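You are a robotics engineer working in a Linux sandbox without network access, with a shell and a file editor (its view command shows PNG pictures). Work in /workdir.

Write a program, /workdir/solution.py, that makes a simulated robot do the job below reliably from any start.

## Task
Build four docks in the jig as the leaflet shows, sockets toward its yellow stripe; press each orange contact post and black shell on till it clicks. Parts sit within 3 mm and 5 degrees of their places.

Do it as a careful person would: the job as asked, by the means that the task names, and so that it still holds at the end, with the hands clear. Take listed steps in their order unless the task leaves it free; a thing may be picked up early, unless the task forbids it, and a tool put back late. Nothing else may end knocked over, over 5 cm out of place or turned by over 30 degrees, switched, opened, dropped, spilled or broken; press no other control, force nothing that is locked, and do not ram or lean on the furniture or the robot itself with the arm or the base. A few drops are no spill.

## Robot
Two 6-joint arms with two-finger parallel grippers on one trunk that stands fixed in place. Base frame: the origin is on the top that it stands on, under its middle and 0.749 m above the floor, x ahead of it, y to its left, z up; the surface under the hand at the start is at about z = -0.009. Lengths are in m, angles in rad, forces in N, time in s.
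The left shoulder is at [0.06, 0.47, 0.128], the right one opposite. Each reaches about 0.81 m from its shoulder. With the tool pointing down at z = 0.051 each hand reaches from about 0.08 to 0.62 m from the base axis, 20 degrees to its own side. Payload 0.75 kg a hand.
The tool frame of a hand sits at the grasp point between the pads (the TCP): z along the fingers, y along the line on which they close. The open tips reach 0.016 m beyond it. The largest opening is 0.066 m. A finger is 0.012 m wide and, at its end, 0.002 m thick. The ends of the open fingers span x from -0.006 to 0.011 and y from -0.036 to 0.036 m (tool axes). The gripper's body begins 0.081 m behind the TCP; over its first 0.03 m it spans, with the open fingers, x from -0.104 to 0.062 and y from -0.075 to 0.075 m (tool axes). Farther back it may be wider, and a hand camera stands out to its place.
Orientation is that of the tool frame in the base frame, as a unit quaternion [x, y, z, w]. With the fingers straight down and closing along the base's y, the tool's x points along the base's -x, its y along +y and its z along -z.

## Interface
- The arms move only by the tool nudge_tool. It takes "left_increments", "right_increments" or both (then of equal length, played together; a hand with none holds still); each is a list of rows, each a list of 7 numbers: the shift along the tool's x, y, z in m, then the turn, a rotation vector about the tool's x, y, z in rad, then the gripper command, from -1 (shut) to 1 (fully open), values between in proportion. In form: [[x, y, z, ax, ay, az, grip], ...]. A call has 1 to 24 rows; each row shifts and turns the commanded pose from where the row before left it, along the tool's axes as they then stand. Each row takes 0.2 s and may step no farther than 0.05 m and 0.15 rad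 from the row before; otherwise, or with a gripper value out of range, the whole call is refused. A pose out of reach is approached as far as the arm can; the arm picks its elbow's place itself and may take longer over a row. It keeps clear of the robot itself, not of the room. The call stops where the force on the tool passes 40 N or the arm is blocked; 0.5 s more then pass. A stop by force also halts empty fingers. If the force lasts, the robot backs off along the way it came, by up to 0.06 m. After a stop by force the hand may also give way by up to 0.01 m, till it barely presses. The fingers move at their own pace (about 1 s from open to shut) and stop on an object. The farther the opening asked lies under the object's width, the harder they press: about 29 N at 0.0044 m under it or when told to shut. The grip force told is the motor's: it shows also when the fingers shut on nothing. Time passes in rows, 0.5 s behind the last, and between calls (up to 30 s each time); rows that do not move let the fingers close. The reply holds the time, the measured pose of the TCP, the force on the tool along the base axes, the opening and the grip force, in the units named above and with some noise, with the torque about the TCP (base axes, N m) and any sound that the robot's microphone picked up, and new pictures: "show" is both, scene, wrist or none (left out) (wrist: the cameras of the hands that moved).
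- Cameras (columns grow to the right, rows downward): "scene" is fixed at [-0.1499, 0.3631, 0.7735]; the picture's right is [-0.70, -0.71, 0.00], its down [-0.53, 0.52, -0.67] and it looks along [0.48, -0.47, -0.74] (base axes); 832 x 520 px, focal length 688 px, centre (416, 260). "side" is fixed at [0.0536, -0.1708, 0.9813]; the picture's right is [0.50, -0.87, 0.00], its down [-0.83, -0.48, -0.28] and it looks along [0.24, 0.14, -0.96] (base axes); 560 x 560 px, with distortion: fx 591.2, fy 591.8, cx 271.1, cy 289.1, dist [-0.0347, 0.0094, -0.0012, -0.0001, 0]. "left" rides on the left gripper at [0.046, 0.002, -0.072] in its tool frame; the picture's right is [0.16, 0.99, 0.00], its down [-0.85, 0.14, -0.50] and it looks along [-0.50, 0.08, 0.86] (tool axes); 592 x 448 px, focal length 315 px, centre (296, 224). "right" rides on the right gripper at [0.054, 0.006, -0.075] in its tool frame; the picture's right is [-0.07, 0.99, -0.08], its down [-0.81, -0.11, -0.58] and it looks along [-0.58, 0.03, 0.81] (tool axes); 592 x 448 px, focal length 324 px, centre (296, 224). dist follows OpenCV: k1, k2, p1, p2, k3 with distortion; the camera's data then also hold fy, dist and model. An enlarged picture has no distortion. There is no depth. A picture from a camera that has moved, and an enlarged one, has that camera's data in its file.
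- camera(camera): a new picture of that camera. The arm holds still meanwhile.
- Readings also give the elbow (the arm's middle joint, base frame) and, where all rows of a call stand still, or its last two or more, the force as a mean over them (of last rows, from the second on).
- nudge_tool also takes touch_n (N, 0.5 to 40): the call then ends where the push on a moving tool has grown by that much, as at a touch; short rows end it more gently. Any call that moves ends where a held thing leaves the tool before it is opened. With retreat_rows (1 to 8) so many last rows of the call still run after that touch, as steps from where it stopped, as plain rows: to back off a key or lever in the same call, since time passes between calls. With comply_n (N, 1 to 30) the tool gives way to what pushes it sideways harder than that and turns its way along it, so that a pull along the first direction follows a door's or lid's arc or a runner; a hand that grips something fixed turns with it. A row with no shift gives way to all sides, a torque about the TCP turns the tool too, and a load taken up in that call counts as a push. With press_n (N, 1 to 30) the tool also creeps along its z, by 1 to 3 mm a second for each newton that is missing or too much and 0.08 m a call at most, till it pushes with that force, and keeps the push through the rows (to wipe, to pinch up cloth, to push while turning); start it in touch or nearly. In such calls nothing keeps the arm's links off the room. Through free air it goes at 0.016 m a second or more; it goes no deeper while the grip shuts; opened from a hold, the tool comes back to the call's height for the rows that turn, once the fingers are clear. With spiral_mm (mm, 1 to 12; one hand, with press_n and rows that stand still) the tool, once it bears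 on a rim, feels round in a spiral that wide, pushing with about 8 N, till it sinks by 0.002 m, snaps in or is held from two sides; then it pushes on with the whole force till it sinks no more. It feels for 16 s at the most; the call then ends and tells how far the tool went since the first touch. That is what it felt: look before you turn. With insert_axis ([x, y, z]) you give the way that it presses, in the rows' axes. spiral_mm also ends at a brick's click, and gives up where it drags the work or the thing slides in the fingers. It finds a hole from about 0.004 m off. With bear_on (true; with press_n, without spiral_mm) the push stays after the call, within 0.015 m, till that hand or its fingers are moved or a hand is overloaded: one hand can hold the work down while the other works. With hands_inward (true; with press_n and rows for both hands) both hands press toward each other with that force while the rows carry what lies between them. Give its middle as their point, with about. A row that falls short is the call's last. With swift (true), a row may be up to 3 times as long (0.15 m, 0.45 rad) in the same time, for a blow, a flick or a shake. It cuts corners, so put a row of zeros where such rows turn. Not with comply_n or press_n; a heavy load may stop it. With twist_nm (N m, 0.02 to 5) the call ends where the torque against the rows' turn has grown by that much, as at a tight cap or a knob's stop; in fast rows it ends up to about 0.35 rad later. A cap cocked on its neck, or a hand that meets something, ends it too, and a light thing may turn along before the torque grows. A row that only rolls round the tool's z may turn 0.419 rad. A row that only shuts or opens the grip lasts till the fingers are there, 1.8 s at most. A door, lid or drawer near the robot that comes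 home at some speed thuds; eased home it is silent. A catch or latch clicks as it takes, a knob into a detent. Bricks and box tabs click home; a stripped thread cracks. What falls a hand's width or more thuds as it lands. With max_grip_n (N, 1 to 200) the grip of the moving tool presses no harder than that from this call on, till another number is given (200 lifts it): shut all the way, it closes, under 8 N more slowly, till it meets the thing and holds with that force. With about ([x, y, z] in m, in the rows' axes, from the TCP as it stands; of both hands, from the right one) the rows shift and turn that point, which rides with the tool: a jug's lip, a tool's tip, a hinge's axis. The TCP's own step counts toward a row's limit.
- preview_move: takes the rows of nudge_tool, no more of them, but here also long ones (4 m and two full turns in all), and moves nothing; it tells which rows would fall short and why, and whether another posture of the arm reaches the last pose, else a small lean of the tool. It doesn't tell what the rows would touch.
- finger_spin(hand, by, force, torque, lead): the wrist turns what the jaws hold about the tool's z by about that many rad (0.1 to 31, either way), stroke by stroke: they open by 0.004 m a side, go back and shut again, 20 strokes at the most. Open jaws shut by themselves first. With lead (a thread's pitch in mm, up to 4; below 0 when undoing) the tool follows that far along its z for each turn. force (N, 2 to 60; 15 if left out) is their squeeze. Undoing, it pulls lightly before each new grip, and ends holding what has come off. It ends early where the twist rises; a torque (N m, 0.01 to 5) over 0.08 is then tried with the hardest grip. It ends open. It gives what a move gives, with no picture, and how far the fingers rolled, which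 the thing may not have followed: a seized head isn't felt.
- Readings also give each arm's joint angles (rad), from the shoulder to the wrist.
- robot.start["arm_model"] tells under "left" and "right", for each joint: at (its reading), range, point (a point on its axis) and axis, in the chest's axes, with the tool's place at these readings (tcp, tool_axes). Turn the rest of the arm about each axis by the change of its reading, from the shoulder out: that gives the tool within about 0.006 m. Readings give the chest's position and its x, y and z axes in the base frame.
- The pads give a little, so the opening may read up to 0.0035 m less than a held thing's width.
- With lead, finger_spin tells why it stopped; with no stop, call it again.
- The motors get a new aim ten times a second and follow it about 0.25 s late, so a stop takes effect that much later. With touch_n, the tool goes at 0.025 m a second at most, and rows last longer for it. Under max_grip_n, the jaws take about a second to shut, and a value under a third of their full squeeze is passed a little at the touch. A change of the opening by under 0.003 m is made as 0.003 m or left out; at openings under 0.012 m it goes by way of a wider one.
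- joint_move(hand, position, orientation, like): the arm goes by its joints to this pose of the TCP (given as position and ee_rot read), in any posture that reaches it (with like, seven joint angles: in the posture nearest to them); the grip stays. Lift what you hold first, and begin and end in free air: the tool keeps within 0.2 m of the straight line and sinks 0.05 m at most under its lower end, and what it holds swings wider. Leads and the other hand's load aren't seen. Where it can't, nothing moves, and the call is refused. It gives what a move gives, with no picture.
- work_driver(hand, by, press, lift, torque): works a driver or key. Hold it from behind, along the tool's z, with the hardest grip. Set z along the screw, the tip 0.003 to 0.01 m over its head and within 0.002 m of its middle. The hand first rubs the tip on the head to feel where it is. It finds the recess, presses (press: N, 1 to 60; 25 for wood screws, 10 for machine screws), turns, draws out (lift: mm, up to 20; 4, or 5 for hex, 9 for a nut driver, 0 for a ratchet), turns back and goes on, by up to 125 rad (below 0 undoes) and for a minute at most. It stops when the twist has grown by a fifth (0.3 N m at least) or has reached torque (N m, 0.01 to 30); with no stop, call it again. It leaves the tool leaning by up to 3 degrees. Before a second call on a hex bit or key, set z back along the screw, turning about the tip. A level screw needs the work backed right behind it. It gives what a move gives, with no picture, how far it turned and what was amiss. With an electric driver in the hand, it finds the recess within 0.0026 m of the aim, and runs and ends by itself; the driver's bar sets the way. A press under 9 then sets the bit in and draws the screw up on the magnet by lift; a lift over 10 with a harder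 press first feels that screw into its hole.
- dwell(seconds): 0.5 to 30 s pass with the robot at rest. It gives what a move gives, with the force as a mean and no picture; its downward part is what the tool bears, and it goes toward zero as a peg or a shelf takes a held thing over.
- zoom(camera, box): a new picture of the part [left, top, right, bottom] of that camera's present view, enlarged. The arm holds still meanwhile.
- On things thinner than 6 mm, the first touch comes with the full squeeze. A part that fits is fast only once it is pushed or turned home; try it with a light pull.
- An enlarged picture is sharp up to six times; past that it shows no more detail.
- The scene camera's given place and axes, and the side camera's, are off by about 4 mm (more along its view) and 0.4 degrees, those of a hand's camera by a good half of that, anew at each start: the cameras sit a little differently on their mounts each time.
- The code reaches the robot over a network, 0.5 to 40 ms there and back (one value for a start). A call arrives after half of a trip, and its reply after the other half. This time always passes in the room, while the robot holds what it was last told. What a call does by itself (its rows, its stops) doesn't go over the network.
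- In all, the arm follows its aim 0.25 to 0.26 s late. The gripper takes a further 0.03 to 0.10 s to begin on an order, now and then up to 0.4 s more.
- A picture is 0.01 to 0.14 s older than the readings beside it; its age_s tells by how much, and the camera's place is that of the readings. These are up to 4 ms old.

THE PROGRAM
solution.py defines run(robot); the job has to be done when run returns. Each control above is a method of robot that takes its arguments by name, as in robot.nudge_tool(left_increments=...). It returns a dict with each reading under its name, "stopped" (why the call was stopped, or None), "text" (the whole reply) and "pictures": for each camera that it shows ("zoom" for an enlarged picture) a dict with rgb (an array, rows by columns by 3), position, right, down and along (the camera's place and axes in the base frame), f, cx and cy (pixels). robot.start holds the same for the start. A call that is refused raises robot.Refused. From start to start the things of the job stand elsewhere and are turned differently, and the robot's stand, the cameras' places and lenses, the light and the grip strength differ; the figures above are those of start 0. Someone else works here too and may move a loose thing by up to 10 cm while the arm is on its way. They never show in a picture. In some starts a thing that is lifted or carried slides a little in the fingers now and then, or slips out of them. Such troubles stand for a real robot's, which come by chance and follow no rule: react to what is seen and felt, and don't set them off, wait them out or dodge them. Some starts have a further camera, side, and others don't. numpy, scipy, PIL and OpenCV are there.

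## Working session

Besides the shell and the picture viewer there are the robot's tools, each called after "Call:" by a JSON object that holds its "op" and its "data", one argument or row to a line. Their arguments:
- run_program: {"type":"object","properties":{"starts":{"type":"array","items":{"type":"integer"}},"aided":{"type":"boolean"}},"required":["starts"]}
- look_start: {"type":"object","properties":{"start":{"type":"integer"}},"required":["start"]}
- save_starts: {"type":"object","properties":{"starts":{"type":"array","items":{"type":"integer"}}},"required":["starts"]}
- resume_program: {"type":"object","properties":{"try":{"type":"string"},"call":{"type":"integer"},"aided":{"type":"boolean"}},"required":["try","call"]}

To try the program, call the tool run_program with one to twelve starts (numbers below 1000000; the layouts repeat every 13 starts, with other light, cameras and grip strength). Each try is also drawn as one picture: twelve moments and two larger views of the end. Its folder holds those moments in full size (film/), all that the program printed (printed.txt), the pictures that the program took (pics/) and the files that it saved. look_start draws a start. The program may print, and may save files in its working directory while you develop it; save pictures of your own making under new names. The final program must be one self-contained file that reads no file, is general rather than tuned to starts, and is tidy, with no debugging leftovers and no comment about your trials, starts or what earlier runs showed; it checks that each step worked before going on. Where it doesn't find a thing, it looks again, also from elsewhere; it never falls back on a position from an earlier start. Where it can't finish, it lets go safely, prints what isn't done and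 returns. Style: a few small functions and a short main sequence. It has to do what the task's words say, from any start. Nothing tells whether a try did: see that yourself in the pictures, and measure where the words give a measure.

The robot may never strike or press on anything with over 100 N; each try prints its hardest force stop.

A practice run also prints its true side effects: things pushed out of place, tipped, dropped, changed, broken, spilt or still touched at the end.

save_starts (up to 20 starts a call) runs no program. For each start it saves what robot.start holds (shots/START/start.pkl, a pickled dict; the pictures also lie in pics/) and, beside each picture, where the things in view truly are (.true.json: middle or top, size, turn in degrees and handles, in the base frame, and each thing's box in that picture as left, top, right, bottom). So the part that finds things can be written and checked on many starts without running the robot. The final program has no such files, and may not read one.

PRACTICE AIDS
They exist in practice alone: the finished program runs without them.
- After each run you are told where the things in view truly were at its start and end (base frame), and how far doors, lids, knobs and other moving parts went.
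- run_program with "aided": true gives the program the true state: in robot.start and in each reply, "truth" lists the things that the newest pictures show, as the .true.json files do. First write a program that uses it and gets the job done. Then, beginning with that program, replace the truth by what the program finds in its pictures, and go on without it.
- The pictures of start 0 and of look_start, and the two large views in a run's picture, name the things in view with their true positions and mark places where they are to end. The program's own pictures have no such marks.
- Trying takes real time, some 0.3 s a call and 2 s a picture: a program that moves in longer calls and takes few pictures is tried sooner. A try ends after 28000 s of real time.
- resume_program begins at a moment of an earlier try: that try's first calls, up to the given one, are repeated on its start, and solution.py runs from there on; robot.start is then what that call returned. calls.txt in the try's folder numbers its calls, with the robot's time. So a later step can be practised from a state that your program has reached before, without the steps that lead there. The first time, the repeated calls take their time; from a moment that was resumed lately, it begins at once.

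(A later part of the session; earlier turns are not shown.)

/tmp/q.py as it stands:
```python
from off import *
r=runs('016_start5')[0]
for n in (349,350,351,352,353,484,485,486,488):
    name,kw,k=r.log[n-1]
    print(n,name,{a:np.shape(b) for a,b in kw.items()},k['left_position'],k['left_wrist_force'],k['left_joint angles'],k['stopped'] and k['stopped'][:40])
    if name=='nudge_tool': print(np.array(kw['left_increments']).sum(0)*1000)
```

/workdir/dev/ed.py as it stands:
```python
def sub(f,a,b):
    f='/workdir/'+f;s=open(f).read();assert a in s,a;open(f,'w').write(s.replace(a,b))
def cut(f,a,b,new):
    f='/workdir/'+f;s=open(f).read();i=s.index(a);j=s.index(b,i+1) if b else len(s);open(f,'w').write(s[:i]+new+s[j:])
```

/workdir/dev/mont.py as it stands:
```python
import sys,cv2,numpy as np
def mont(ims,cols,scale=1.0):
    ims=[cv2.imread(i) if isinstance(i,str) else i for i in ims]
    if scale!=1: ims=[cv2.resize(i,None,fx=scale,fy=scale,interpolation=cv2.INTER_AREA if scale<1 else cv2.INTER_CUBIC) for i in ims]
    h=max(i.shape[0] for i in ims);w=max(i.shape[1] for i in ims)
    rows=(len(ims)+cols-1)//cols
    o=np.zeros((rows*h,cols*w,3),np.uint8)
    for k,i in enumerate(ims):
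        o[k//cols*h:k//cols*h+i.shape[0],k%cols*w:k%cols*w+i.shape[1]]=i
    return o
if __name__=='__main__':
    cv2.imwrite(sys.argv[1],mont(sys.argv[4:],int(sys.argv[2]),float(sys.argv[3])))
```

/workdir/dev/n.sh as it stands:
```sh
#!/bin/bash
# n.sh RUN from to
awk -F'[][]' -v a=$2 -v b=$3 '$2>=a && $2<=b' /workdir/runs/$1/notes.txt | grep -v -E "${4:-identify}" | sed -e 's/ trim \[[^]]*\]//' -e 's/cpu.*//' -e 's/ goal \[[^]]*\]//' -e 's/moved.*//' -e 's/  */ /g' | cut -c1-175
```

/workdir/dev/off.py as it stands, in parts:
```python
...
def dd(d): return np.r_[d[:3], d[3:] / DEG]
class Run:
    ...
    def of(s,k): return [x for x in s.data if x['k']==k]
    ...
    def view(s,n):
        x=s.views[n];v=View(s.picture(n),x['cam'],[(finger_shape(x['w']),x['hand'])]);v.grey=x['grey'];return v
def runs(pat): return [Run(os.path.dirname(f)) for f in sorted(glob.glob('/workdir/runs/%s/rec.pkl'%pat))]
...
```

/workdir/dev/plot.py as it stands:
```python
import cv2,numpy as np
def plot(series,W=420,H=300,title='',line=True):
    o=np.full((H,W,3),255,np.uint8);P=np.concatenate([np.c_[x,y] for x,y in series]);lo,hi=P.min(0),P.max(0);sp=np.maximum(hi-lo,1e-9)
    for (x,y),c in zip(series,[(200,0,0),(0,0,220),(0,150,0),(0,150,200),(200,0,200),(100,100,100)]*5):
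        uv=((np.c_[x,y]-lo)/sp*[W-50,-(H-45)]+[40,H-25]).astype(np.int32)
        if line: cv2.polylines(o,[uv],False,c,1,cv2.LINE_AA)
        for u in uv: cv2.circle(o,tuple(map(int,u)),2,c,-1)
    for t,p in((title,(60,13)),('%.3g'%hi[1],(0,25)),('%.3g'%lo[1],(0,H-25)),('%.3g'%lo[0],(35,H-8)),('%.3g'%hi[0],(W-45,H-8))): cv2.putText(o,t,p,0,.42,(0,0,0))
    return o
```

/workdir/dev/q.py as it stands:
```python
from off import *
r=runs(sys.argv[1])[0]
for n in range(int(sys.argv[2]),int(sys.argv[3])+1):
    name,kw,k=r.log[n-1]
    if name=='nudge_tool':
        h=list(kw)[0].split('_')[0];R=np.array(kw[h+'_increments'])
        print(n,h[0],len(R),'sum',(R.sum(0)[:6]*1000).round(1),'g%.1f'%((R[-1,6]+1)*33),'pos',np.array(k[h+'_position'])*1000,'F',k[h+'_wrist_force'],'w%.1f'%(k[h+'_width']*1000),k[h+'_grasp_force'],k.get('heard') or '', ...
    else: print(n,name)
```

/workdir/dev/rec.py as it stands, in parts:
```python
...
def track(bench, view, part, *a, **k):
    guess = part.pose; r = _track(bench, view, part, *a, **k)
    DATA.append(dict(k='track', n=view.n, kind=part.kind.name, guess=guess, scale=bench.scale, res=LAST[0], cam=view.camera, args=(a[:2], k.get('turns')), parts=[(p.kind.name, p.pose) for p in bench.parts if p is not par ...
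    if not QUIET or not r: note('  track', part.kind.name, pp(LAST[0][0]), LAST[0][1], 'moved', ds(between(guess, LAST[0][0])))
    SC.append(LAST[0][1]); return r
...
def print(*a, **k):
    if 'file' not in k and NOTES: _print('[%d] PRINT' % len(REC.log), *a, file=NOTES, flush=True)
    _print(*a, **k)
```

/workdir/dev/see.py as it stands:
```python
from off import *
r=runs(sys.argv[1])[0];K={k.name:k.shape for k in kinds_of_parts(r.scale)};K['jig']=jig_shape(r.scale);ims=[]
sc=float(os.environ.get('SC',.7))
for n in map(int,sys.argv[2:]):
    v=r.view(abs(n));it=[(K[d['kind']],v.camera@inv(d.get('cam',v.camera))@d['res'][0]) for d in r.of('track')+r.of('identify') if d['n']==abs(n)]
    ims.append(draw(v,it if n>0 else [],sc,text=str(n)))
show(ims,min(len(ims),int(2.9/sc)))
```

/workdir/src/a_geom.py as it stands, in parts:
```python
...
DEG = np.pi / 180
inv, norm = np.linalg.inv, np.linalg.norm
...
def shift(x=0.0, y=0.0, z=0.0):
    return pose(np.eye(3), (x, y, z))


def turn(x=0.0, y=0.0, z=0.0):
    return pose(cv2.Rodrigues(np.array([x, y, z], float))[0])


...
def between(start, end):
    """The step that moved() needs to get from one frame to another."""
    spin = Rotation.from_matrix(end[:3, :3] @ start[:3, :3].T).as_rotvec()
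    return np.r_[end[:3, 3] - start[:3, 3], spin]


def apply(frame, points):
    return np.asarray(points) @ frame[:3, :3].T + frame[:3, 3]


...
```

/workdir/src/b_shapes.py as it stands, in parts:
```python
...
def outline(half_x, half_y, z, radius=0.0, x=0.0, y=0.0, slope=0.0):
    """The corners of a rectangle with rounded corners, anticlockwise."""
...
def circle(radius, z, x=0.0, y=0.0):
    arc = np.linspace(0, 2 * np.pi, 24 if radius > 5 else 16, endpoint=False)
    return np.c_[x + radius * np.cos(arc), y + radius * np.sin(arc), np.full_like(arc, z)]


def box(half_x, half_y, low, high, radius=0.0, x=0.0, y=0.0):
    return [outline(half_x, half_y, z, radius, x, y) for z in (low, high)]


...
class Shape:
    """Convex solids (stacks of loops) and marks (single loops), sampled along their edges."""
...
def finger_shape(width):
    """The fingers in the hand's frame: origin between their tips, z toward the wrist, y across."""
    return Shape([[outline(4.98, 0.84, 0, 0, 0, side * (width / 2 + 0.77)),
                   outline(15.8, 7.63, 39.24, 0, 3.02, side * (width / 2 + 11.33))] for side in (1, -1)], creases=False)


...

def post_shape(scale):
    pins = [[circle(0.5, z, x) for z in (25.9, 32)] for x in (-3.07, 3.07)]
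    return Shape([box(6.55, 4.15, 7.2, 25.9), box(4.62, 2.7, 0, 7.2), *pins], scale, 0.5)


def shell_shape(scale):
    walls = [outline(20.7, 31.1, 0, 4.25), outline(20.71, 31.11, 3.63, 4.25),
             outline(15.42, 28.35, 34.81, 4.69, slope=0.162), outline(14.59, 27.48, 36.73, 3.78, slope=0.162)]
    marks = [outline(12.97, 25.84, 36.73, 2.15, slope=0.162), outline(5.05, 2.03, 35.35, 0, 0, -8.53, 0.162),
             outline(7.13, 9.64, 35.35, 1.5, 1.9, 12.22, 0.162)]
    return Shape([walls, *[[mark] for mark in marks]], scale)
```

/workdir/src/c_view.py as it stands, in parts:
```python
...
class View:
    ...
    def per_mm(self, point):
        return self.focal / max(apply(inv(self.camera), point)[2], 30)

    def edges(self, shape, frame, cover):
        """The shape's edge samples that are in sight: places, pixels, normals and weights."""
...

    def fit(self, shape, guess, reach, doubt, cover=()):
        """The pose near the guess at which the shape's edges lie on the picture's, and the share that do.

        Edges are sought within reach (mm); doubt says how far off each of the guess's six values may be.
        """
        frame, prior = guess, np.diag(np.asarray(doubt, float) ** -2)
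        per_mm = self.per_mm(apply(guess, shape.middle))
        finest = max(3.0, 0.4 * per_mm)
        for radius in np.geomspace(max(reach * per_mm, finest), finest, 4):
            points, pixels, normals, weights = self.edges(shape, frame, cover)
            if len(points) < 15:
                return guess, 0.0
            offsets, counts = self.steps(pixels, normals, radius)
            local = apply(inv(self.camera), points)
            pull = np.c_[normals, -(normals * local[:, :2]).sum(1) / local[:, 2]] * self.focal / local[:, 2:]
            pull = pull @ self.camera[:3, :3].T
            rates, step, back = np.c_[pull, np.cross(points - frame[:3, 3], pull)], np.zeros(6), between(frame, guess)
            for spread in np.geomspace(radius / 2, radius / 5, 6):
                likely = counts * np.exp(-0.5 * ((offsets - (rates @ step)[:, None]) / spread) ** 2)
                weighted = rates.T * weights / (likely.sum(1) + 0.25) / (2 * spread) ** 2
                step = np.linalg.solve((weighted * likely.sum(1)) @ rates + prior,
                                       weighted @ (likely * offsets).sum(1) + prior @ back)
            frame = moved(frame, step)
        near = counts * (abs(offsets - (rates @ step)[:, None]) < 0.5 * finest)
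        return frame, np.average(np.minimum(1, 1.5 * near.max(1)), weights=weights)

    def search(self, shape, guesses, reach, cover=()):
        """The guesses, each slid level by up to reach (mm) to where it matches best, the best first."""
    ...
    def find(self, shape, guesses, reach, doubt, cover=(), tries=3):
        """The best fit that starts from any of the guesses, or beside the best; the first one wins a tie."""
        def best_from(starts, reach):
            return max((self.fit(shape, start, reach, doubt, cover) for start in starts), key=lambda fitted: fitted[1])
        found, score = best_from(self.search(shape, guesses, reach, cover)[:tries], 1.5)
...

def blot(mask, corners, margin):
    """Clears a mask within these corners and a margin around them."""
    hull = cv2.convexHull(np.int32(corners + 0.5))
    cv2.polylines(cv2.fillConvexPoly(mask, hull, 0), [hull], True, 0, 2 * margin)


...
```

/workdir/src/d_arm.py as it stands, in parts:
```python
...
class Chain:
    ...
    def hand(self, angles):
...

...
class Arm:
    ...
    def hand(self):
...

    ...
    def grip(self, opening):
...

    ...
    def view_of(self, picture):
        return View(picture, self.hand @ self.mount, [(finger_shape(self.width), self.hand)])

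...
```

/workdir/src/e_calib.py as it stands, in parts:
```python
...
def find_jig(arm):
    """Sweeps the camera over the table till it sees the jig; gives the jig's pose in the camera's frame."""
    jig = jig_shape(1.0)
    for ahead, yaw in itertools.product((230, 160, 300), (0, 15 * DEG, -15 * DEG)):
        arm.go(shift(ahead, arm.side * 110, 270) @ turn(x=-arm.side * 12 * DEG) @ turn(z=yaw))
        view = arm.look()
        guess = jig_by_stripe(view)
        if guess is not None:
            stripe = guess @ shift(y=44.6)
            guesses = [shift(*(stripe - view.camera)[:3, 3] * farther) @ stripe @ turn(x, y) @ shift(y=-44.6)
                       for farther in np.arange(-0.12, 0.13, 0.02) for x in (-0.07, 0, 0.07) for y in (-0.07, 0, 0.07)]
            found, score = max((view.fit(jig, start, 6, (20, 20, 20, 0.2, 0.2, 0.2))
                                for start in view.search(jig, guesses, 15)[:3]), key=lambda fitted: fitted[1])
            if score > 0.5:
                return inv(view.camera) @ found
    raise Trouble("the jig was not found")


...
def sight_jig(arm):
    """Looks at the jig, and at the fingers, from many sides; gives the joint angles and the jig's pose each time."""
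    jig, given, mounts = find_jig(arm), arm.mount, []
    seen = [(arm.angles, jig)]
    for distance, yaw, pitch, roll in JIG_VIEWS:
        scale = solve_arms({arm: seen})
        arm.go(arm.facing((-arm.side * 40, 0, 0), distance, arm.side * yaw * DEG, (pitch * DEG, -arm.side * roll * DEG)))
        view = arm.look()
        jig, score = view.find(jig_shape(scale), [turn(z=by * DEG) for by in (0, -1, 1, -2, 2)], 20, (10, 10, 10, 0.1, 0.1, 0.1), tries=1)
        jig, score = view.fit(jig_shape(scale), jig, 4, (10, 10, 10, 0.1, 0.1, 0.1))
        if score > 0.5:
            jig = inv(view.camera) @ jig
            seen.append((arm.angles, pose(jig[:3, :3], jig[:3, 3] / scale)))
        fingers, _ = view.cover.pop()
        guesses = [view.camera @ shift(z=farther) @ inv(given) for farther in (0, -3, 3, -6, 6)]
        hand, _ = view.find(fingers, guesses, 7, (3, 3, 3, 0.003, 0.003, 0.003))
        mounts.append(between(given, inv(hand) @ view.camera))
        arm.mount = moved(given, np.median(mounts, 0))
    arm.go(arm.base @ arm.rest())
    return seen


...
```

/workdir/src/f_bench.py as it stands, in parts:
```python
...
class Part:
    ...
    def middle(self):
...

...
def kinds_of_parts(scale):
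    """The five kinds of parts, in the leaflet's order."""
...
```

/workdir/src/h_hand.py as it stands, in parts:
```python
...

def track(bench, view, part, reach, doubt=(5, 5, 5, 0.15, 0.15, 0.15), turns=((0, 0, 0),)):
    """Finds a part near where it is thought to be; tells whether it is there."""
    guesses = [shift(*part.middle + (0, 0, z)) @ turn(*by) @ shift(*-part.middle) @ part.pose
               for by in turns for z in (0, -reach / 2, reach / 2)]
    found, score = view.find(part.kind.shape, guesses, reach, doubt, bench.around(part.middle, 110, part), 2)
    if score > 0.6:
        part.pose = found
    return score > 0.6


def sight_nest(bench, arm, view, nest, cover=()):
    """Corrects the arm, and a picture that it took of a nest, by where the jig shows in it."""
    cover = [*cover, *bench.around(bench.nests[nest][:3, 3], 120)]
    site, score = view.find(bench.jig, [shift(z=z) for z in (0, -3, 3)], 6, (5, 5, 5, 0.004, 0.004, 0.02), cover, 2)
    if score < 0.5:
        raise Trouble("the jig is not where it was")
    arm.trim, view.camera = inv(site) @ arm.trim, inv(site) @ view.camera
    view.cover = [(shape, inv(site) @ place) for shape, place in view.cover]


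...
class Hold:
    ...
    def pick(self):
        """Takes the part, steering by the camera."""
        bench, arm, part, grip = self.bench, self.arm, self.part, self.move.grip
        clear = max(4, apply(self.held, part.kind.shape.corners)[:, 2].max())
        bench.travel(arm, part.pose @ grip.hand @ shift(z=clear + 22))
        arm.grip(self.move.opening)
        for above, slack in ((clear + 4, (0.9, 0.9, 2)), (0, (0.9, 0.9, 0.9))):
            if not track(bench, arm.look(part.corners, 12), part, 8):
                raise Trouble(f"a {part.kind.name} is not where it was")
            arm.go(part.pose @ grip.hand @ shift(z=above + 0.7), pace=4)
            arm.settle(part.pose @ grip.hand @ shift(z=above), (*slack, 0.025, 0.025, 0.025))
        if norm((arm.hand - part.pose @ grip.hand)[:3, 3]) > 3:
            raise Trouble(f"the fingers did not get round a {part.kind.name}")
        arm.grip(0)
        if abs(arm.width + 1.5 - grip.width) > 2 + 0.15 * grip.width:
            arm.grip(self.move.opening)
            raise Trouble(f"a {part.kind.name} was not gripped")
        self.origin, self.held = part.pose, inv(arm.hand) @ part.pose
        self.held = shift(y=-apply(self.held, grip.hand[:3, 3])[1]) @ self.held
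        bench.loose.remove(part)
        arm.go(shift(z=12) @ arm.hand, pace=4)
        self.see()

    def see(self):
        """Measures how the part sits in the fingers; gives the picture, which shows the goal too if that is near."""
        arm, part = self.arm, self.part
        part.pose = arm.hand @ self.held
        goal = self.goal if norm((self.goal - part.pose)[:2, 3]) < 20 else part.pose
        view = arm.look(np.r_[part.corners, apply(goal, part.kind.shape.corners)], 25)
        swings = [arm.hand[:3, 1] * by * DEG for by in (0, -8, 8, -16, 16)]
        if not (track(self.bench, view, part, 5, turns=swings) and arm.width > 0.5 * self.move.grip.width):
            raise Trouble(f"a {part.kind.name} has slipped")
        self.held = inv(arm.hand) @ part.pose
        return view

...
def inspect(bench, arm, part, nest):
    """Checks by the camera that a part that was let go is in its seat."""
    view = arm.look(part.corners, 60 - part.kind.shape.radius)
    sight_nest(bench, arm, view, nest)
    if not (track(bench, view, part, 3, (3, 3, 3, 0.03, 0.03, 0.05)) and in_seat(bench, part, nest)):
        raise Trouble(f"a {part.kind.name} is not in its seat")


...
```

View /tmp/a.png

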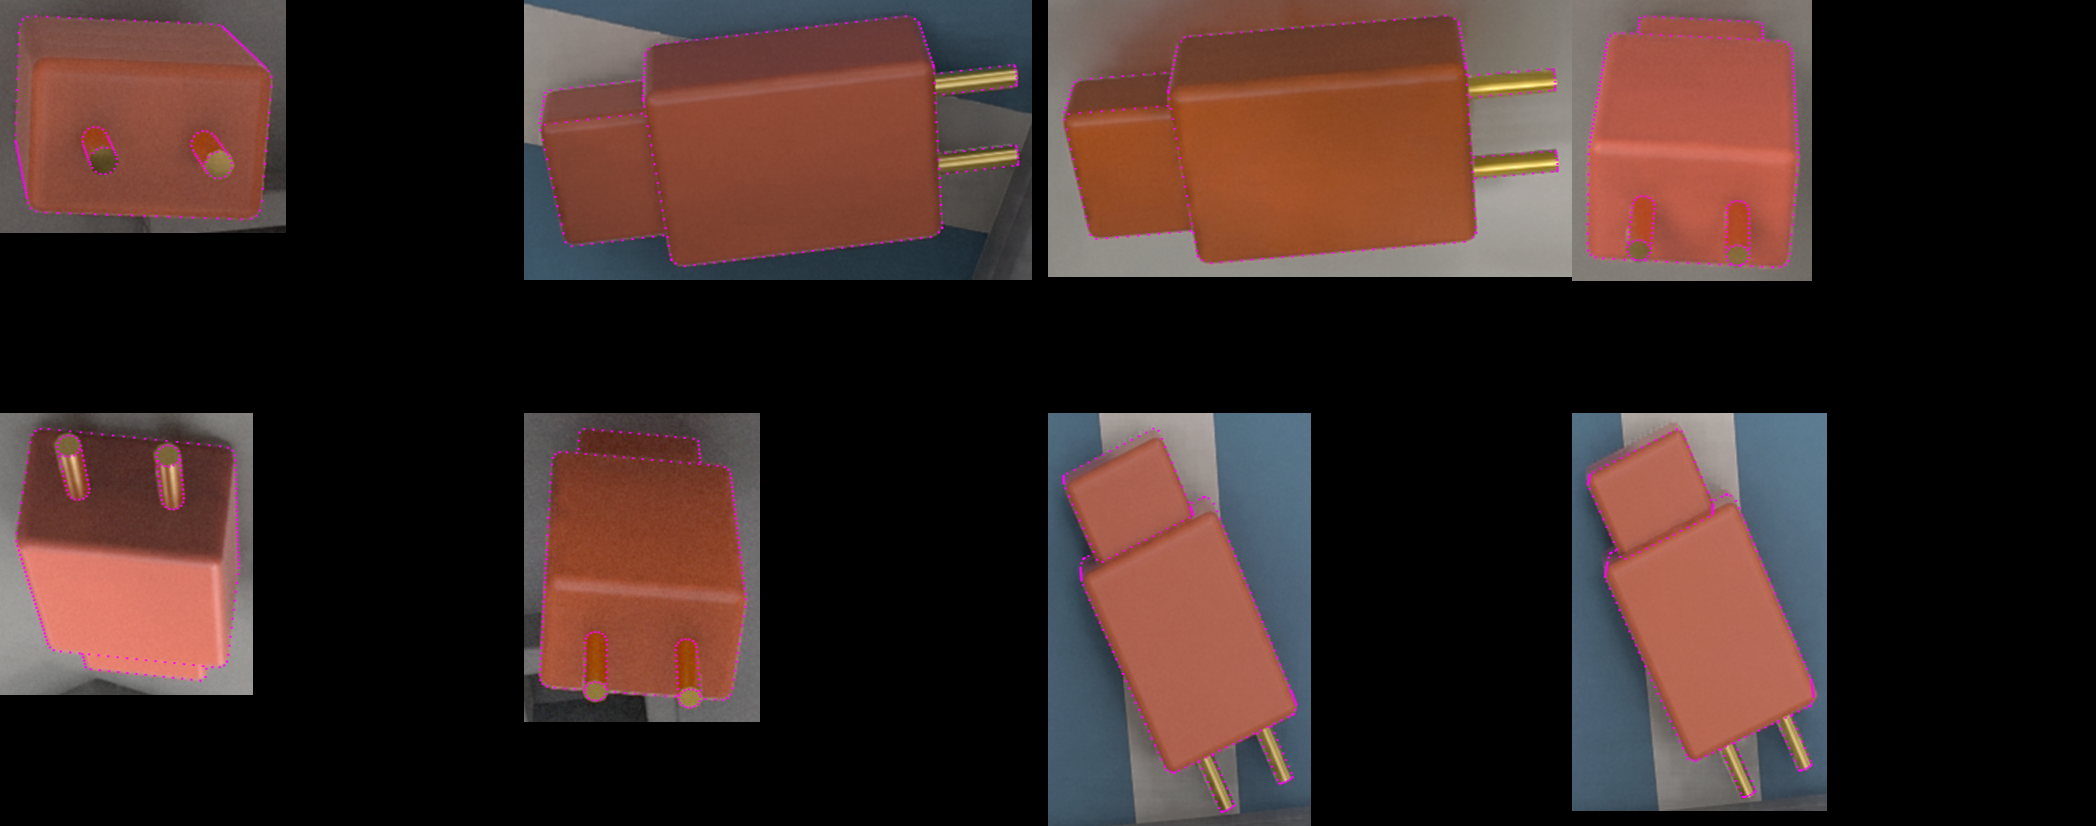

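```bash
cd /workdir/dev; cat > e.py <<'EOF'
from ed import *
cut('src/b_shapes.py','def post_shape','def shell_shape','''def post_shape(scale):
    body = [outline(6.67 - bevel, 4.27 - bevel, z, 0.72 - bevel) for bevel, z in ((0.51, 7.09), (0, 7.6), (0, 25.56), (0.51, 26.07))]
    pins = [[circle(0.72, z, x) for z in (26.07, 32.06)] for x in (-3.05, 3.05)]
    return Shape([body, box(4.65, 2.69, 0, 7.09), *pins], scale, 0.5)


''')
sub('src/d_arm.py','[(finger_shape(self.width), self.hand)]','[(finger_shape(self.width + 2.5), self.hand)]')
sub('src/e_calib.py','fingers, _ = view.cover.pop()','fingers, view.cover = finger_shape(arm.width), []')
sub('dev/off.py',"finger_shape(x['w'])","finger_shape(x['w']+2.5)")
EOF
python e.py; cat > q9.py <<'EOF'
from off import *
kind=sys.argv[2]
class B:
    def around(s,*a): return s.c
for r in runs(sys.argv[1]):
    K={k.name:k for k in kinds_of_parts(r.scale)};M={d['n']:d for d in r.of('miss')};held=None;last=None;line=''
    for d in r.of('track'):
        if d['kind']!=kind: continue
        x=r.views[d['n']];v=r.view(d['n']);b=B();b.c=[(K[k].shape,T) for k,T in d['parts']]
        if d['args'][1] is None:
            if line: print(line,fin);line=''
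            p=Part(K[kind],d['guess']);track(b,v,p,8,(5,5,5,.004,.004,.15));last=p.pose;old=d['res'][0];held=None;fin=''
        else:
            if held is None:
                held=inv(x['hand'])@d['guess']@inv(old)@last;line='%s %d prior %s:'%(r.name,d['n'],apply(held,K[kind].shape.middle).round(1));h0=held
            p=Part(K[kind],x['hand']@held);ok=track(b,v,p,5,turns=d['args'][1]);held=inv(x['hand'])@p.pose
            e=apply(held,K[kind].shape.middle)-apply(h0,K[kind].shape.middle);line+=' %.1f/%.0f%s'%(e[2],between(h0,held)[4]/DEG,'' if ok else '!')
            if d['n'] in M: fin=(M[d['n']]['miss'][:3]+(p.pose-d['res'][0])[:3,3]).round(1)
    if line: print(line,fin)
EOF
python q9.py '021*' post
```

```text
021/0 296 prior [ 0.9 -0.2  0.6]: -0.4/0 0.4/0 0.1/0 -0.0/0 [-0.2  0.6  0.7]
021/0 490 prior [-0.  -0.1  1.8]: -0.3/1 0.1/0 -0.7/1 0.2/0 0.2/0 -1.6/0 [ 0.8  2.5 -1.1]
021/0 712 prior [ 0.1 -1.  -0.2]: 0.2/4 -0.1/-3 
021/0 745 prior [-0.1 -0.1 -2.1]: -3.6/4 -4.0/4 
021/0 770 prior [-1.2  0.   2.1]: -1.2/1 -0.6/0 -0.9/1 -0.9/1 [-0.1  0.8  0. ]
021/0 949 prior [-0.3  1.   0.6]: -0.3/2 -1.0/2 
021/0 1007 prior [-0.8 -0.1 -3. ]: -5.2/11 0.1/0 
021/0 1036 prior [-1.3 -0.1  1.5]: -0.6/0 -0.7/0 -0.2/0 -0.5/0 -0.2/0 -0.4/-0 [0.1 0.6 0.4]
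021/1 272 prior [-0.8  0.4  2.6]: 0.5/2 -0.5/2 -0.3/2 0.6/2 -0.4/2 [-0.2  0.5 -0.7]
021/1 502 prior [ 0.5 -0.   1.5]: -0.2/0 -2.3/0 -3.4/1 -2.3/1 -4.0/0 [-0.4  2.  -2.2]
021/2 253 prior [-0.2 -0.   4.2]: -0.8/0 -1.6/0 -1.6/1 -1.7/1 -1.6/0 [ 0.9  1.3 -0.8]
021/2 426 prior [ 1.  -0.1  1.5]: -1.5/1 -2.1/1 -1.3/1 -2.7/0 [ 0.1  2.6 -2.4]
021/2 662 prior [-0.7 -1.   2. ]: -0.6/-1 -0.8/1 
021/2 698 prior [ 0.1 -0.  -1.3]: -1.4/-0 -1.0/0 
021/2 727 prior [ 0.7 -0.2  1.6]: -0.3/0 -0.4/0 -0.7/1 -0.7/1 -0.8/1 -1.1/0 [ 0.4  1.9 -1.2]
021/2 959 prior [0.7 0.9 2.1]: -0.9/-1 -1.4/-2 
021/2 1024 prior [ 1.1  0.  -1.6]: -3.5/-1 -10.9/18 
021/2 1059 prior [0.9 0.  2.4]: -2.8/2 -1.1/1 -1.0/1 -0.8/0 -2.6/2 -1.8/2 -1.1/1 -1.0/-9 [0.3 5.1 0.3]
021/3 240 prior [0.7 0.1 2.3]: 0.2/0 0.1/0 -0.1/1 0.1/1 0.3/0 0.2/0 0.1/1 -1.1/-0 [-0.4  2.2 -1.1]
021/5 245 prior [0.3 0.2 2.1]: -0.5/1 -1.0/1 -0.5/1 0.0/0 -0.7/1 -0.4/1 -0.2/0 -1.6/1 [ 0.6  2.  -1.1]
021/5 518 prior [ 0.9 -0.1  2.2]: -0.6/-0 -0.9/0 -0.5/0 -0.5/0 -0.2/0 -1.1/0 -0.5/0 -0.2/0 -1.3/-20 [-0.9 -2.   5.5]
021/5 595 prior [ 1.  -0.1 -1.9]: -1.1/-1 -0.6/-1 
021/5 631 prior [0.4 1.  1.7]: -0.5/4 -0.2/4 
021/5 656 prior [ 1.4 -0.  -1.4]: -1.4/-0 -0.0/0 
021/5 692 prior [ 0.4  1.  -0.6]: -0.5/-0 0.0/5 
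```

```bash
cd /workdir/dev; cat > sl.py <<'EOF'
from off import *
for r in runs(sys.argv[1]):
    prev=None
    for d in r.of('track'):
        if d['kind']=='jig': continue
        if d['args'][1] is None: prev=None;continue
        x=r.views[d['n']];h=inv(x['hand'])@d['res'][0];g=inv(x['hand'])@d['guess'];e=dd(between(np.eye(4),h@inv(g)))
        if (norm(e[:3])>(1.3 if prev else 2) or norm(e[3:])>(3 if prev else 6)) and d['kind'] not in sys.argv[2:]: print(r.name,d['n'],d['kind'],'first' if not prev else 'w%.1f'%prev,'w%.1f'%x['w'],e.round(1),'%.2f'%d['res'][1])
        prev=x['w']
EOF
python sl.py '021*' post; ./n.sh 021_start3 395 425 xx; ./n.sh 021_start5 180 200 xx | grep ring
```

```text
021/0 326 shell first w35.5 [ 1.  -0.4 -3.8 -0.4  0.6  0. ] 0.90
021/0 333 shell w35.5 w37.0 [-1.   0.3  3.6  0.1 -0.7  0.2] 0.94
021/0 434 board w14.6 w14.6 [-0.4  0.1 -1.7  1.   2.1  0.1] 0.95
021/0 527 shell first w35.3 [ 1.  -0.4 -3.8 -0.1  0.5  0.2] 0.88
021/0 532 shell w35.3 w36.7 [-1.1  0.3  3.8 -0.  -0.5  0.1] 0.95
021/0 802 shell first w35.5 [ 1.6 -0.4 -3.6  0.2  0.3 -0.4] 0.90
021/0 808 shell w35.5 w37.2 [-1.   0.3  3.6 -0.  -0.7  0. ] 0.93
021/0 1073 shell first w35.3 [ 1.3 -0.4 -3.6  0.1  0.  -0.1] 0.87
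021/0 1080 shell w35.3 w37.0 [-0.9  0.3  3.  -0.2 -0.5  0.1] 0.95
021/1 176 plate first w35.0 [-0.   0.2 -3.  -0.2  0.  -0. ] 0.90
021/1 315 shell first w35.2 [ 0.5  0.1 -2.5  1.   1.5 -0.3] 0.84
021/1 319 shell w35.2 w35.2 [ 0.9 -0.1 -0.9 -0.4 -1.1  0.7] 0.86
021/1 321 shell w35.2 w36.7 [-1.3 -0.   3.3 -0.3 -0.5 -0.2] 0.88
021/1 411 plate first w37.4 [ 0.4  1.2  1.8 -3.7  0.   0.1] 0.91
021/1 539 shell first w35.2 [ 0.6  0.1 -2.1  1.2  0.3 -0.1] 0.87
021/1 546 shell w35.2 w37.0 [-0.9  0.   2.5 -0.1  0.4  0. ] 0.93
021/1 642 board w14.5 w14.5 [  0.4  -0.2   0.6   0.2 -11.8  -0.4] 0.96
021/2 193 board w14.4 w14.4 [ 3.  -0.1 -4.6 -0.1 -2.1 -0. ] 0.94
021/2 285 shell first w35.5 [ 0.5 -0.6 -3.4 -0.7  0.8 -0. ] 0.84
021/2 292 shell w35.5 w37.1 [-0.9  0.3  3.6 -0.1 -0.6  0.1] 0.90
021/2 455 shell first w35.2 [ 1.6 -0.5 -3.4  0.1  0.3 -0.3] 0.85
021/2 461 shell w35.2 w36.8 [-1.   0.4  3.6 -0.  -0.4  0.2] 0.89
021/2 759 shell first w35.5 [ 1.3 -0.5 -2.9  0.3  0.8 -0. ] 0.85
021/2 764 shell w35.5 w37.1 [-1.1  0.4  3.6 -0.1 -0.4  0. ] 0.90
021/2 1116 shell first w35.2 [ 1.2 -0.9 -3.5 -1.2  0.8 -0.4] 0.88
021/2 1121 shell w35.2 w36.8 [-1.   0.3  3.6 -0.1 -0.5  0. ] 0.91
021/3 297 shell first w35.9 [ 0.5 -0.1 -2.3  0.8  1.6 -0.2] 0.88
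021/3 302 shell w35.9 w35.9 [ 1.  -0.3 -0.8 -0.9 -1.3  0.3] 0.90
021/3 304 shell w35.9 w37.6 [-1.5  0.3  3.2  0.2 -0.5  0.3] 0.90
021/5 301 shell first w37.0 [ 2.  -0.4 -3.9 -0.1  0.   0.4] 0.86
021/5 308 shell w37.0 w38.9 [-1.7  0.5  3.9  0.2 -0.1  0.1] 0.93
021/5 452 ring w16.6 w16.6 [ 0.   0.  -2.6  0.3  0.1 -1. ] 1.00
[395] track plate (-225.9 97.7 -14.6 | -0.4 -0.1 -36.8) 0.91 
[397] track plate (-225.9 97.8 -14.5 | -0.4 -0.3 -36.9) 0.92 
[399] grip 0.0 got 40.3 (-226.3 96.6 -11.6 | -0.3 0.6 53.1)
[401] track plate (-225.5 98.4 -1.1 | -0.3 -0.2 -36.7) 0.89 
[402] PRINT Nest 4: the left arm stopped: stopped in row 24 (left hand): the held thing left the tool; the commanded pose is now the measured one; trying again.
[403] grip 0.0 got 0.0 (-146.6 2.8 62.4 | -0.2 0.4 70.8)
[408] identify ring (-144.4 74.8 -15.2 | 0.5 0.3 -0.1) 0.97 ok
[409] identify plate (-163.8 16.1 -16.3 | 3.3 -1.8 7.2) 0.56 NO
[413] identify ring (-35.6 102.1 -18.0 | 12.7 -2.3 0.9) 1.00 ok
[414] identify ring (-64.5 88.7 -12.0 | 9.3 -1.7 29.6) 1.00 ok
[415] identify ring (-143.4 74.6 -14.1 | 0.3 0.4 -5.4) 0.98 ok
[416] identify board (-33.1 154.6 -8.7 | -0.4 -0.1 -0.2) 0.96 ok
[417] identify plate (-161.3 13.1 -6.9 | -1.7 -6.4 -0.1) 0.69 NO
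[421] identify ring (-143.0 73.7 -13.9 | -0.3 -0.9 0.5) 0.96 ok
[422] identify plate (-290.2 150.7 -18.7 | -0.1 -0.3 175.9) 0.95 ok
[425] identify plate (-160.0 15.6 -16.4 | 6.3 0.3 2.2) 0.65 NO
[183] identify ring (-132.6 80.7 -14.0 | 1.7 -3.1 -1.4) 1.00 ok
[184] identify ring (-150.8 106.9 -15.8 | 11.4 -1.3 28.6) 1.00 ok
[184] PLAN ring 0 3.59 left (-67.0 91.3 -9.8 | 6.0 -1.2 0.6) grip (0.0 0.0 3.2 | 0.0 0.0 90.0) to (-110.4 11.1 7.0 | 0.0 0.0 0.0) spare 14 
[187] track ring (-68.0 93.3 -13.3 | 13.1 3.0 2.0) 0.46 
[187] PRINT Nest 1: a ring is not where it was; trying again.
[194] identify ring (-21.3 90.5 -9.2 | 0.1 -0.4 -0.9) 0.97 ok
[195] identify ring (-69.6 166.1 -14.2 | 0.5 -0.0 -5.0) 0.96 ok
[196] identify ring (-132.7 79.8 -13.7 | -0.2 0.5 -2.6) 0.96 ok
[197] identify ring (-150.0 104.6 -13.9 | 0.0 0.4 -0.9) 0.98 ok
[198] CHECKPOINT ring nest 0 [4, 4, 4, 4, 4]
[198] PLAN ring 0 3.71 left (-150.0 104.6 -13.9 | 0.0 0.4 -0.9) grip (0.0 0.0 3.2 | 0.0 0.0 90.0) to (-110.4 11.1 7.0 | 0.0 0.0 0.0) spare 14 
```

```bash
cd /workdir/dev; ./n.sh 021_start0 322 360; python q.py 021_start0 329 333; ./n.sh 021_start2 186 200; ./n.sh 021_start1 636 652; SC=0.7 python see.py 021_start3 -407 409 417 425
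```

```text
[322] track shell (214.2 21.4 -13.9 | 0.2 0.0 33.6) 0.91 
[324] grip 0.0 got 35.5 (214.7 20.7 0.7 | 0.1 0.1 123.8)
[326] track shell (213.8 23.0 -5.2 | -0.0 -0.5 33.7) 0.90 
[331] miss [0.62 0.29 54.23|-0.6 0.6 -0.9] sc 0.89 0.98 slid 0.4 F(4 10 1)
[333] miss [-1.00 -1.42 33.95|0.9 0.2 0.4] sc 0.94 0.97 slid 3.7 F(2 2 3)
[337] miss [-0.01 -0.29 28.19|0.5 0.2 0.1] sc 0.92 0.97 slid 0.1 F(2 3 1)
[339] miss [0.91 -0.73 9.70|0.1 0.0 0.1] sc 0.94 0.89 slid 0.1 F(1 1 2)
[341] miss [0.28 -0.34 9.67|0.2 0.2 0.3] sc 0.93 0.91 slid 0.0 F(0 -1 -0)
[343] miss [-0.24 0.06 1.05|0.2 0.4 -0.3] sc 0.94 0.88 slid 0.1 F(2 3 8)
[344] push 6 F(3 8 15) [0.33 0.09 -0.39|0.1 0.1 -0.0] 
[345] push 9 F(-2 -4 12) [0.69 -0.38 -0.06|0.1 -0.1 0.1] 
[346] push 12 F(1 1 14) [-0.43 -0.03 -0.89|0.1 0.1 0.0] snap
[347] push 0 F(-4 -7 -2) [-0.03 -0.13 1.42|-0.0 -0.1 0.0] 
[348] grip 45.1 got 45.1 (-104.7 -0.9 18.2 | 0.5 -0.5 89.8)
[349] CHECKPOINT plate nest 3 [4, 4, 4, 4, 4]
[349] PLAN plate 3 6.42 left (-296.5 43.6 -16.1 | 0.0 -0.5 54.5) grip (0.0 0.0 4.0 | 0.0 0.0 90.0) to (-150.5 -100.3 -19.8 | 0.0 0.0 0.0) spare 14 
[358] PLAN plate 3 6.42 left (-297.4 43.1 -14.5 | -0.3 -0.0 54.5) grip (0.0 0.0 4.0 | 0.0 0.0 90.0) to (-150.5 -100.3 -19.8 | 0.0 0.0 0.0) spare 14 
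329 r 24 sum [ -7.3 118.   -4.8  -8.5  -6.8 225.2] g0.0 pos [263.3  40.8 100.6] F [-4.8, -10.4, -2.4] w35.5 28.1  
330 r 8 sum [ -1.5   2.8  -8.4 -24.1 -13.5   8.3] g0.0 pos [263.   45.   97.3] F [4.1, 9.7, 1.0] w35.5 28.3  
331 zoom
332 r 14 sum [  4.2   0.2  38.8  32.4  -0.  -22.5] g0.0 pos [261.5  45.6  74.1] F [2.4, 2.3, 2.9] w37.0 29.1  
333 zoom
[187] miss [-1.73 0.48 21.91|-1.2 0.9 0.0] sc 0.91 0.90 slid 0.4 F(-1 1 1)
[189] miss [0.64 0.75 16.21|0.1 -0.0 -0.0] sc 0.92 0.88 slid 0.2 F(4 -8 -0)
[191] miss [0.50 0.29 16.09|-0.1 0.0 0.3] sc 0.94 0.91 slid 0.1 F(2 -3 1)
[193] miss [-0.53 3.37 -4.71|2.1 -0.1 0.2] sc 0.94 0.78 slid 5.4 F(1 0 9)
[194] push 0 F(0 -2 -0) [0.20 0.28 0.16|0.2 -0.1 0.0] 
[195] grip 21.0 got 21.4 (-104.3 -8.5 9.6 | 0.2 -8.2 89.9)
[197] jig (0.3 -0.5 0.0 | -0.0 0.1 -0.1) 0.93
[197] track board (-104.5 0.2 4.2 | -0.1 -0.5 -0.0) 0.91 
[197] inspect [0.15 0.21 -1.04|-0.1 -0.5 -0.0]
[197] CHECKPOINT ring nest 0 [4, 4, 4, 4, 4]
[197] PLAN ring 0 5.05 left (-157.7 78.5 -11.8 | 0.4 -13.8 5.3) grip (0.0 0.0 3.0 | 0.0 0.0 60.0) to (-104.6 10.5 6.7 | 0.0 0.0 30.0) spare 14 
[637] miss [1.13 0.20 13.87|-0.1 -0.1 -0.1] sc 0.90 0.80 slid 0.1 F(0 1 1)
[640] miss [-0.47 0.31 16.53|0.1 -0.6 -0.5] sc 0.91 0.82 slid 0.2 F(-0 -1 -2)
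[642] miss [0.58 2.40 10.96|12.5 0.9 -0.6] sc 0.96 0.77 slid 2.5 F(-1 -2 19)
[644] miss [0.47 0.83 15.27|-0.0 -0.8 0.4] sc 0.92 0.78 slid 0.2 F(-3 -6 -1)
[646] miss [-0.03 0.35 15.40|-0.3 -0.5 0.4] sc 0.95 0.78 slid 0.1 F(1 3 -0)
[648] miss [-0.13 0.18 -0.52|0.1 0.4 0.3] sc 0.95 0.73 slid 0.1 F(1 0 8)
[649] push 0 F(2 4 0) [0.08 -0.10 -0.01|-0.0 -0.0 0.0] 
[650] grip 21.1 got 21.6 (35.4 -7.4 8.1 | 0.2 12.0 90.0)
[652] jig (0.1 0.2 0.1 | 0.1 0.0 -0.1) 0.90
[652] track board (34.7 0.5 4.9 | -0.0 0.0 0.0) 0.98 
[652] inspect [-0.25 0.52 -0.44|-0.0 0.0 0.0]
[652] CHECKPOINT ring nest 2 [4, 4, 4, 4, 3]
[652] PLAN ring 2 4.67 left (-107.7 86.3 -9.5 | 0.5 0.1 0.2) grip (0.0 0.0 3.0 | 0.0 0.0 90.0) to (35.0 10.5 6.7 | 0.0 0.0 0.0) spare 14 
```

View /tmp/a.png

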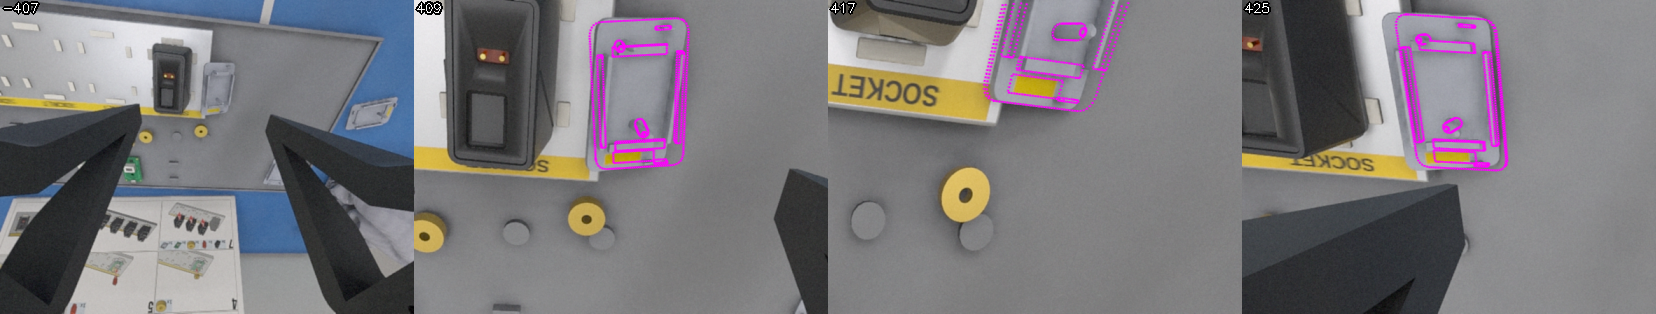

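```bash
cd /workdir/dev; cat > e.py <<'EOF'
from ed import *
f='src/c_view.py'
cut(f,'    def fit(self','        per_mm = self.per_mm(apply(guess, shape','''    def fit(self, shape, guess, reach, doubt, cover=(), pivot=None):
        """The pose near the guess at which the shape's edges lie on the picture's, and the share that do.

        Edges are sought within reach (mm). The doubt says how far the guess may be shifted and turned
        in the pivot's frame; without a pivot, that is a level frame at the shape's middle.
        """
        frame = pivot = shift(*apply(guess, shape.middle)) if pivot is None else pivot
        own, axes = inv(pivot) @ guess, np.kron(np.eye(2), pivot[:3, :3]) / doubt
        prior = axes @ axes.T
''')
sub(f,'self.edges(shape, frame, cover)\n            if len','self.edges(shape, frame @ own, cover)\n            if len')
sub(f,'between(frame, guess)','between(frame, pivot)')
sub(f,'return frame, np.average','return frame @ own, np.average')
f='src/h_hand.py'
cut(f,'def track','def sight_nest','''def track(bench, view, part, reach, tilt):
    """Finds a part near where it is thought to lie, and tilted about so much from that; tells whether it is there."""
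    shape, cover = part.kind.shape, bench.around(part.middle, 130, part)
    guesses = [shift(z=z) @ part.pose for z in (0, -reach / 2, reach / 2)]
    found, score = view.find(shape, guesses, reach, (5, 5, 5, tilt, tilt, 0.15), cover, 2)
    there = score > 0.65 and len(view.edges(shape, found, cover)[0]) > 0.6 * len(view.edges(shape, found, ())[0])
    if there:
        part.pose = found
    return there


def track_held(bench, view, part, hand):
    """Finds a part in the fingers, where it mostly stays put, or else slides along them or swings; tells whether it is there."""
    shape, cover = part.kind.shape, bench.around(part.middle, 130, part)

    def fitted(slide, swing):
        guess = hand @ turn(y=swing * DEG) @ shift(z=slide) @ inv(hand) @ part.pose
        found, score = view.fit(shape, guess, 1.2, (0.04, 0.5, 2, 0.005, 0.02, 0.02), cover, hand)
        return found, score - 0.03 * bool(slide or swing)
    best = fitted(0, 0)
    if best[1] < 0.92:
        best = best_of(itertools.starmap(fitted, itertools.product((0, -3, -6, 3), (0, -10, 10, -20, 20))))
        found, score = view.find(shape, [best[0]], 5, (3, 3, 3, 0.1, 0.1, 0.1), cover, 1)
        best = best_of([best, (found, score - 0.07)])
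    part.pose = best[0]
    return best[1] > 0.6


''')
sub(f,'''        swings = [arm.hand[:3, 1] * by * DEG for by in (0, -8, 8, -16, 16)]
        if not (track(self.bench, view, part, 5, turns=swings) and arm.width > 0.5 * self.move.grip.width):''','''        if not (arm.holding and track_held(self.bench, view, part, arm.hand)):''')
sub(f,'part, 8):','part, 8, 0.004):')
sub(f,'part, 3, (3, 3, 3, 0.03, 0.03, 0.05))','part, 3, 0.03)')
f='src/c_view.py'
sub(f,'max((self.fit(shape, start, reach, doubt, cover) for start in starts), key=lambda fitted: fitted[1])','best_of(self.fit(shape, start, reach, doubt, cover) for start in starts)')
sub(f,'def blot(','''def best_of(fits):
    return max(fits, key=lambda fitted: fitted[1])


def blot(''')
sub('src/e_calib.py','''max((view.fit(jig, start, 6, (20, 20, 20, 0.2, 0.2, 0.2))
                                for start in view.search(jig, guesses, 15)[:3]), key=lambda fitted: fitted[1])''','''best_of(view.fit(jig, start, 6, (20, 20, 20, 0.2, 0.2, 0.2)) for start in view.search(jig, guesses, 15)[:3])''')
f='dev/q9.py'
sub(f,'8,(5,5,5,.004,.004,.15))','8,.004)')
sub(f,"ok=track(b,v,p,5,turns=d['args'][1])","ok=track_held(b,v,p,x['hand'])")
EOF
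python e.py; time python q9.py '021*' post | cut -d' ' -f1,2,4-;  time python q9.py '021_start[012]' board | cut -d: -f2;  python q9.py '021_start[015]' shell | cut -d: -f2
```

```text
021/0 296 [ 0.9 -0.2  0.6]: -0.2/-0 -0.3/0 -0.2/0 -0.2/0 [-0.2  0.7  0.4]
021/0 490 [-0.  -0.1  1.8]: 0.4/0 0.4/0 0.3/0 0.3/0 0.3/0 0.3/0 [-0.1  0.8  0.5]
021/0 712 [ 0.1 -1.  -0.2]: -0.8/-1 -0.9/-2 
021/0 745 [-0.1 -0.1 -2.1]: -0.5/1 -0.3/2 
021/0 770 [-1.2  0.   2.2]: 0.6/-0 0.5/-0 0.5/0 0.3/1 [-0.2  0.3  1.2]
021/0 949 [-0.3  1.   0.6]: 0.0/1 -0.5/1 
021/0 1007 [-0.8 -0.1 -3. ]: 0.1/0 0.1/0 
021/0 1036 [-1.3 -0.1  1.5]: -0.4/-0 -0.4/0 -0.3/0 -0.3/0 -0.3/0 -0.2/-0 [-0.1  0.5  0.5]
021/1 272 [-0.8  0.4  2.6]: 0.5/2 0.5/2 0.5/2 0.5/2 0.5/2 [0.2 0.2 0.3]
021/1 502 [ 0.5 -0.   1.5]: -0.2/0 -1.8/0 -1.8/-0 -1.9/0 -1.9/0 [-0.1  0.5 -0.1]
021/2 253 [-0.2 -0.   4.2]: 0.6/-1 -1.0/0 -1.1/1 -1.1/1 -1.1/1 [ 0.9  0.8 -0.4]
021/2 426 [ 1.  -0.1  1.6]: -1.5/1 -1.5/1 -1.5/1 -3.4/0 [ 0.5  3.2 -3.1]
021/2 662 [-0.7 -1.   2. ]: 0.0/0 -0.1/1 
021/2 698 [ 0.1 -0.  -1.3]: 0.5/0 0.3/1 
021/2 727 [ 0.6 -0.2  1.6]: 0.6/-0 0.5/0 0.6/-0 0.4/0 0.5/0 0.6/-0 [-0.2  0.8  0.4]
021/2 959 [0.7 0.9 2.1]: -0.9/-1 -1.1/-2 
021/2 1024 [ 1.1  0.  -1.6]: -2.0/6 -2.1/6 
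021/2 1059 [0.9 0.  2.4]: -2.7/2 -1.1/1 -1.2/1 -1.0/1 -1.1/1 -1.2/1 -1.2/1 -1.1/1 [-0.2  1.1 -0.1]
021/3 240 [0.7 0.1 2.3]: 0.7/-0 0.7/-0 0.5/0 0.5/0 0.5/0 0.5/0 0.4/0 0.3/1 [0.3 0.6 0.2]
021/5 245 [0.3 0.2 2.1]: -0.9/1 -0.8/1 -0.9/1 -0.8/1 -0.8/1 -0.8/1 -0.7/1 -0.8/1 [ 0.3  1.3 -0.5]
021/5 518 [ 0.9 -0.1  2.3]: 0.0/-0 0.0/-0 -0.1/0 -0.1/0 -0.1/0 -0.1/0 -0.1/0 -0.2/0 1.0/9! [-0.9 -2.   5.5]
021/5 595 [ 1.  -0.1 -1.9]: -1.0/8 -1.1/1 
021/5 631 [0.4 1.  1.7]: -0.1/0 -0.1/1 
021/5 656 [ 1.4 -0.  -1.4]: -0.1/0 -0.1/0 
021/5 692 [ 0.4  1.  -0.6]: 0.4/-0 0.2/-1 
 -0.1/-0 -0.2/-0 -0.2/-0 -0.2/0 -0.3/-0 -0.3/-0 -0.2/-0 [ 0.6 -0.4 -0.9]
 -0.3/0 -2.8/2 -2.8/2 -2.7/2 [-0.1 -0.1 -1.1]
 -0.2/-0 -0.2/0 -0.2/0 -0.2/-0 [-0.6  0.3 -0.5]
 0.6/0 0.5/0 0.4/0 0.4/0 [-0.6 -1.  -0.3]
 -0.1/-0 -0.1/-0 -0.1/0 -0.1/0 -0.1/-0 [-0.5  0.3 -0.8]
 0.6/0 0.4/0 0.3/0 0.2/0 0.1/0 [-0.6 -0.2 -0.8]
 0.2/-0 0.1/-0 0.2/-0 0.2/-0 3.0/-12 3.0/-12 2.9/-12 2.9/-12 [-0.1  0.1 -0.5]
 0.4/-0 0.3/0 0.3/0 0.2/0 0.2/0 [-0.6 -0.5 -0.7]
 0.1/0 0.1/-0 0.1/-0 0.1/-0 0.1/-0 0.2/-0 [-0.5  0.6 -1.1]
 0.5/0 0.3/0 0.3/0 0.2/-0 [-0.6 -0.5 -0.4]
 0.9/0 0.7/1 0.7/1 0.5/1 [-0.6 -0.3 -0.4]
 -3.7/-2 -3.7/-2 -0.5/-0 -0.5/-0 -0.4/-0 -0.4/-0 -0.4/-0 [-0.1  0.7  0.7]
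 -3.7/-2 -3.5/-2 -0.2/-0 -0.2/-0 -0.1/-0 -0.1/-0 -0.0/0 0.0/0 [0.2 0.1 0.7]
 -3.6/0 -3.7/0 0.0/0 0.0/0 0.1/0 0.1/0 0.0/0 [-0.1 -0.1  1.2]
 -3.6/0 -3.4/0 -0.5/-0 -0.5/-0 -0.5/-0 -0.5/-0 -0.5/-0 -0.5/-0 -0.4/-0 -0.5/-0 [-0.4  0.9  1.3]
 0.9/-0 -2.5/1 -0.4/-0 -0.3/-0 -0.3/-0 -0.2/-0 -0.2/-0 -0.2/-0 -0.2/-0 [0.2 0.3 2.9]
 -3.0/-2 -3.2/-2 -0.0/0 0.0/0 0.0/0 0.0/0 0.0/0 0.0/0 [-0.4 -0.1  0.9]
 -4.0/-0 -4.2/-0 -0.2/-0 -0.1/-0 -0.1/-0 -0.1/-0 -0.1/-0 -0.1/-0 [-0.4 -0.6  1. ]
real	0m40.427s
user	0m40.344s
sys	0m0.228s

real	0m20.383s
user	0m22.745s
sys	0m0.126s
```

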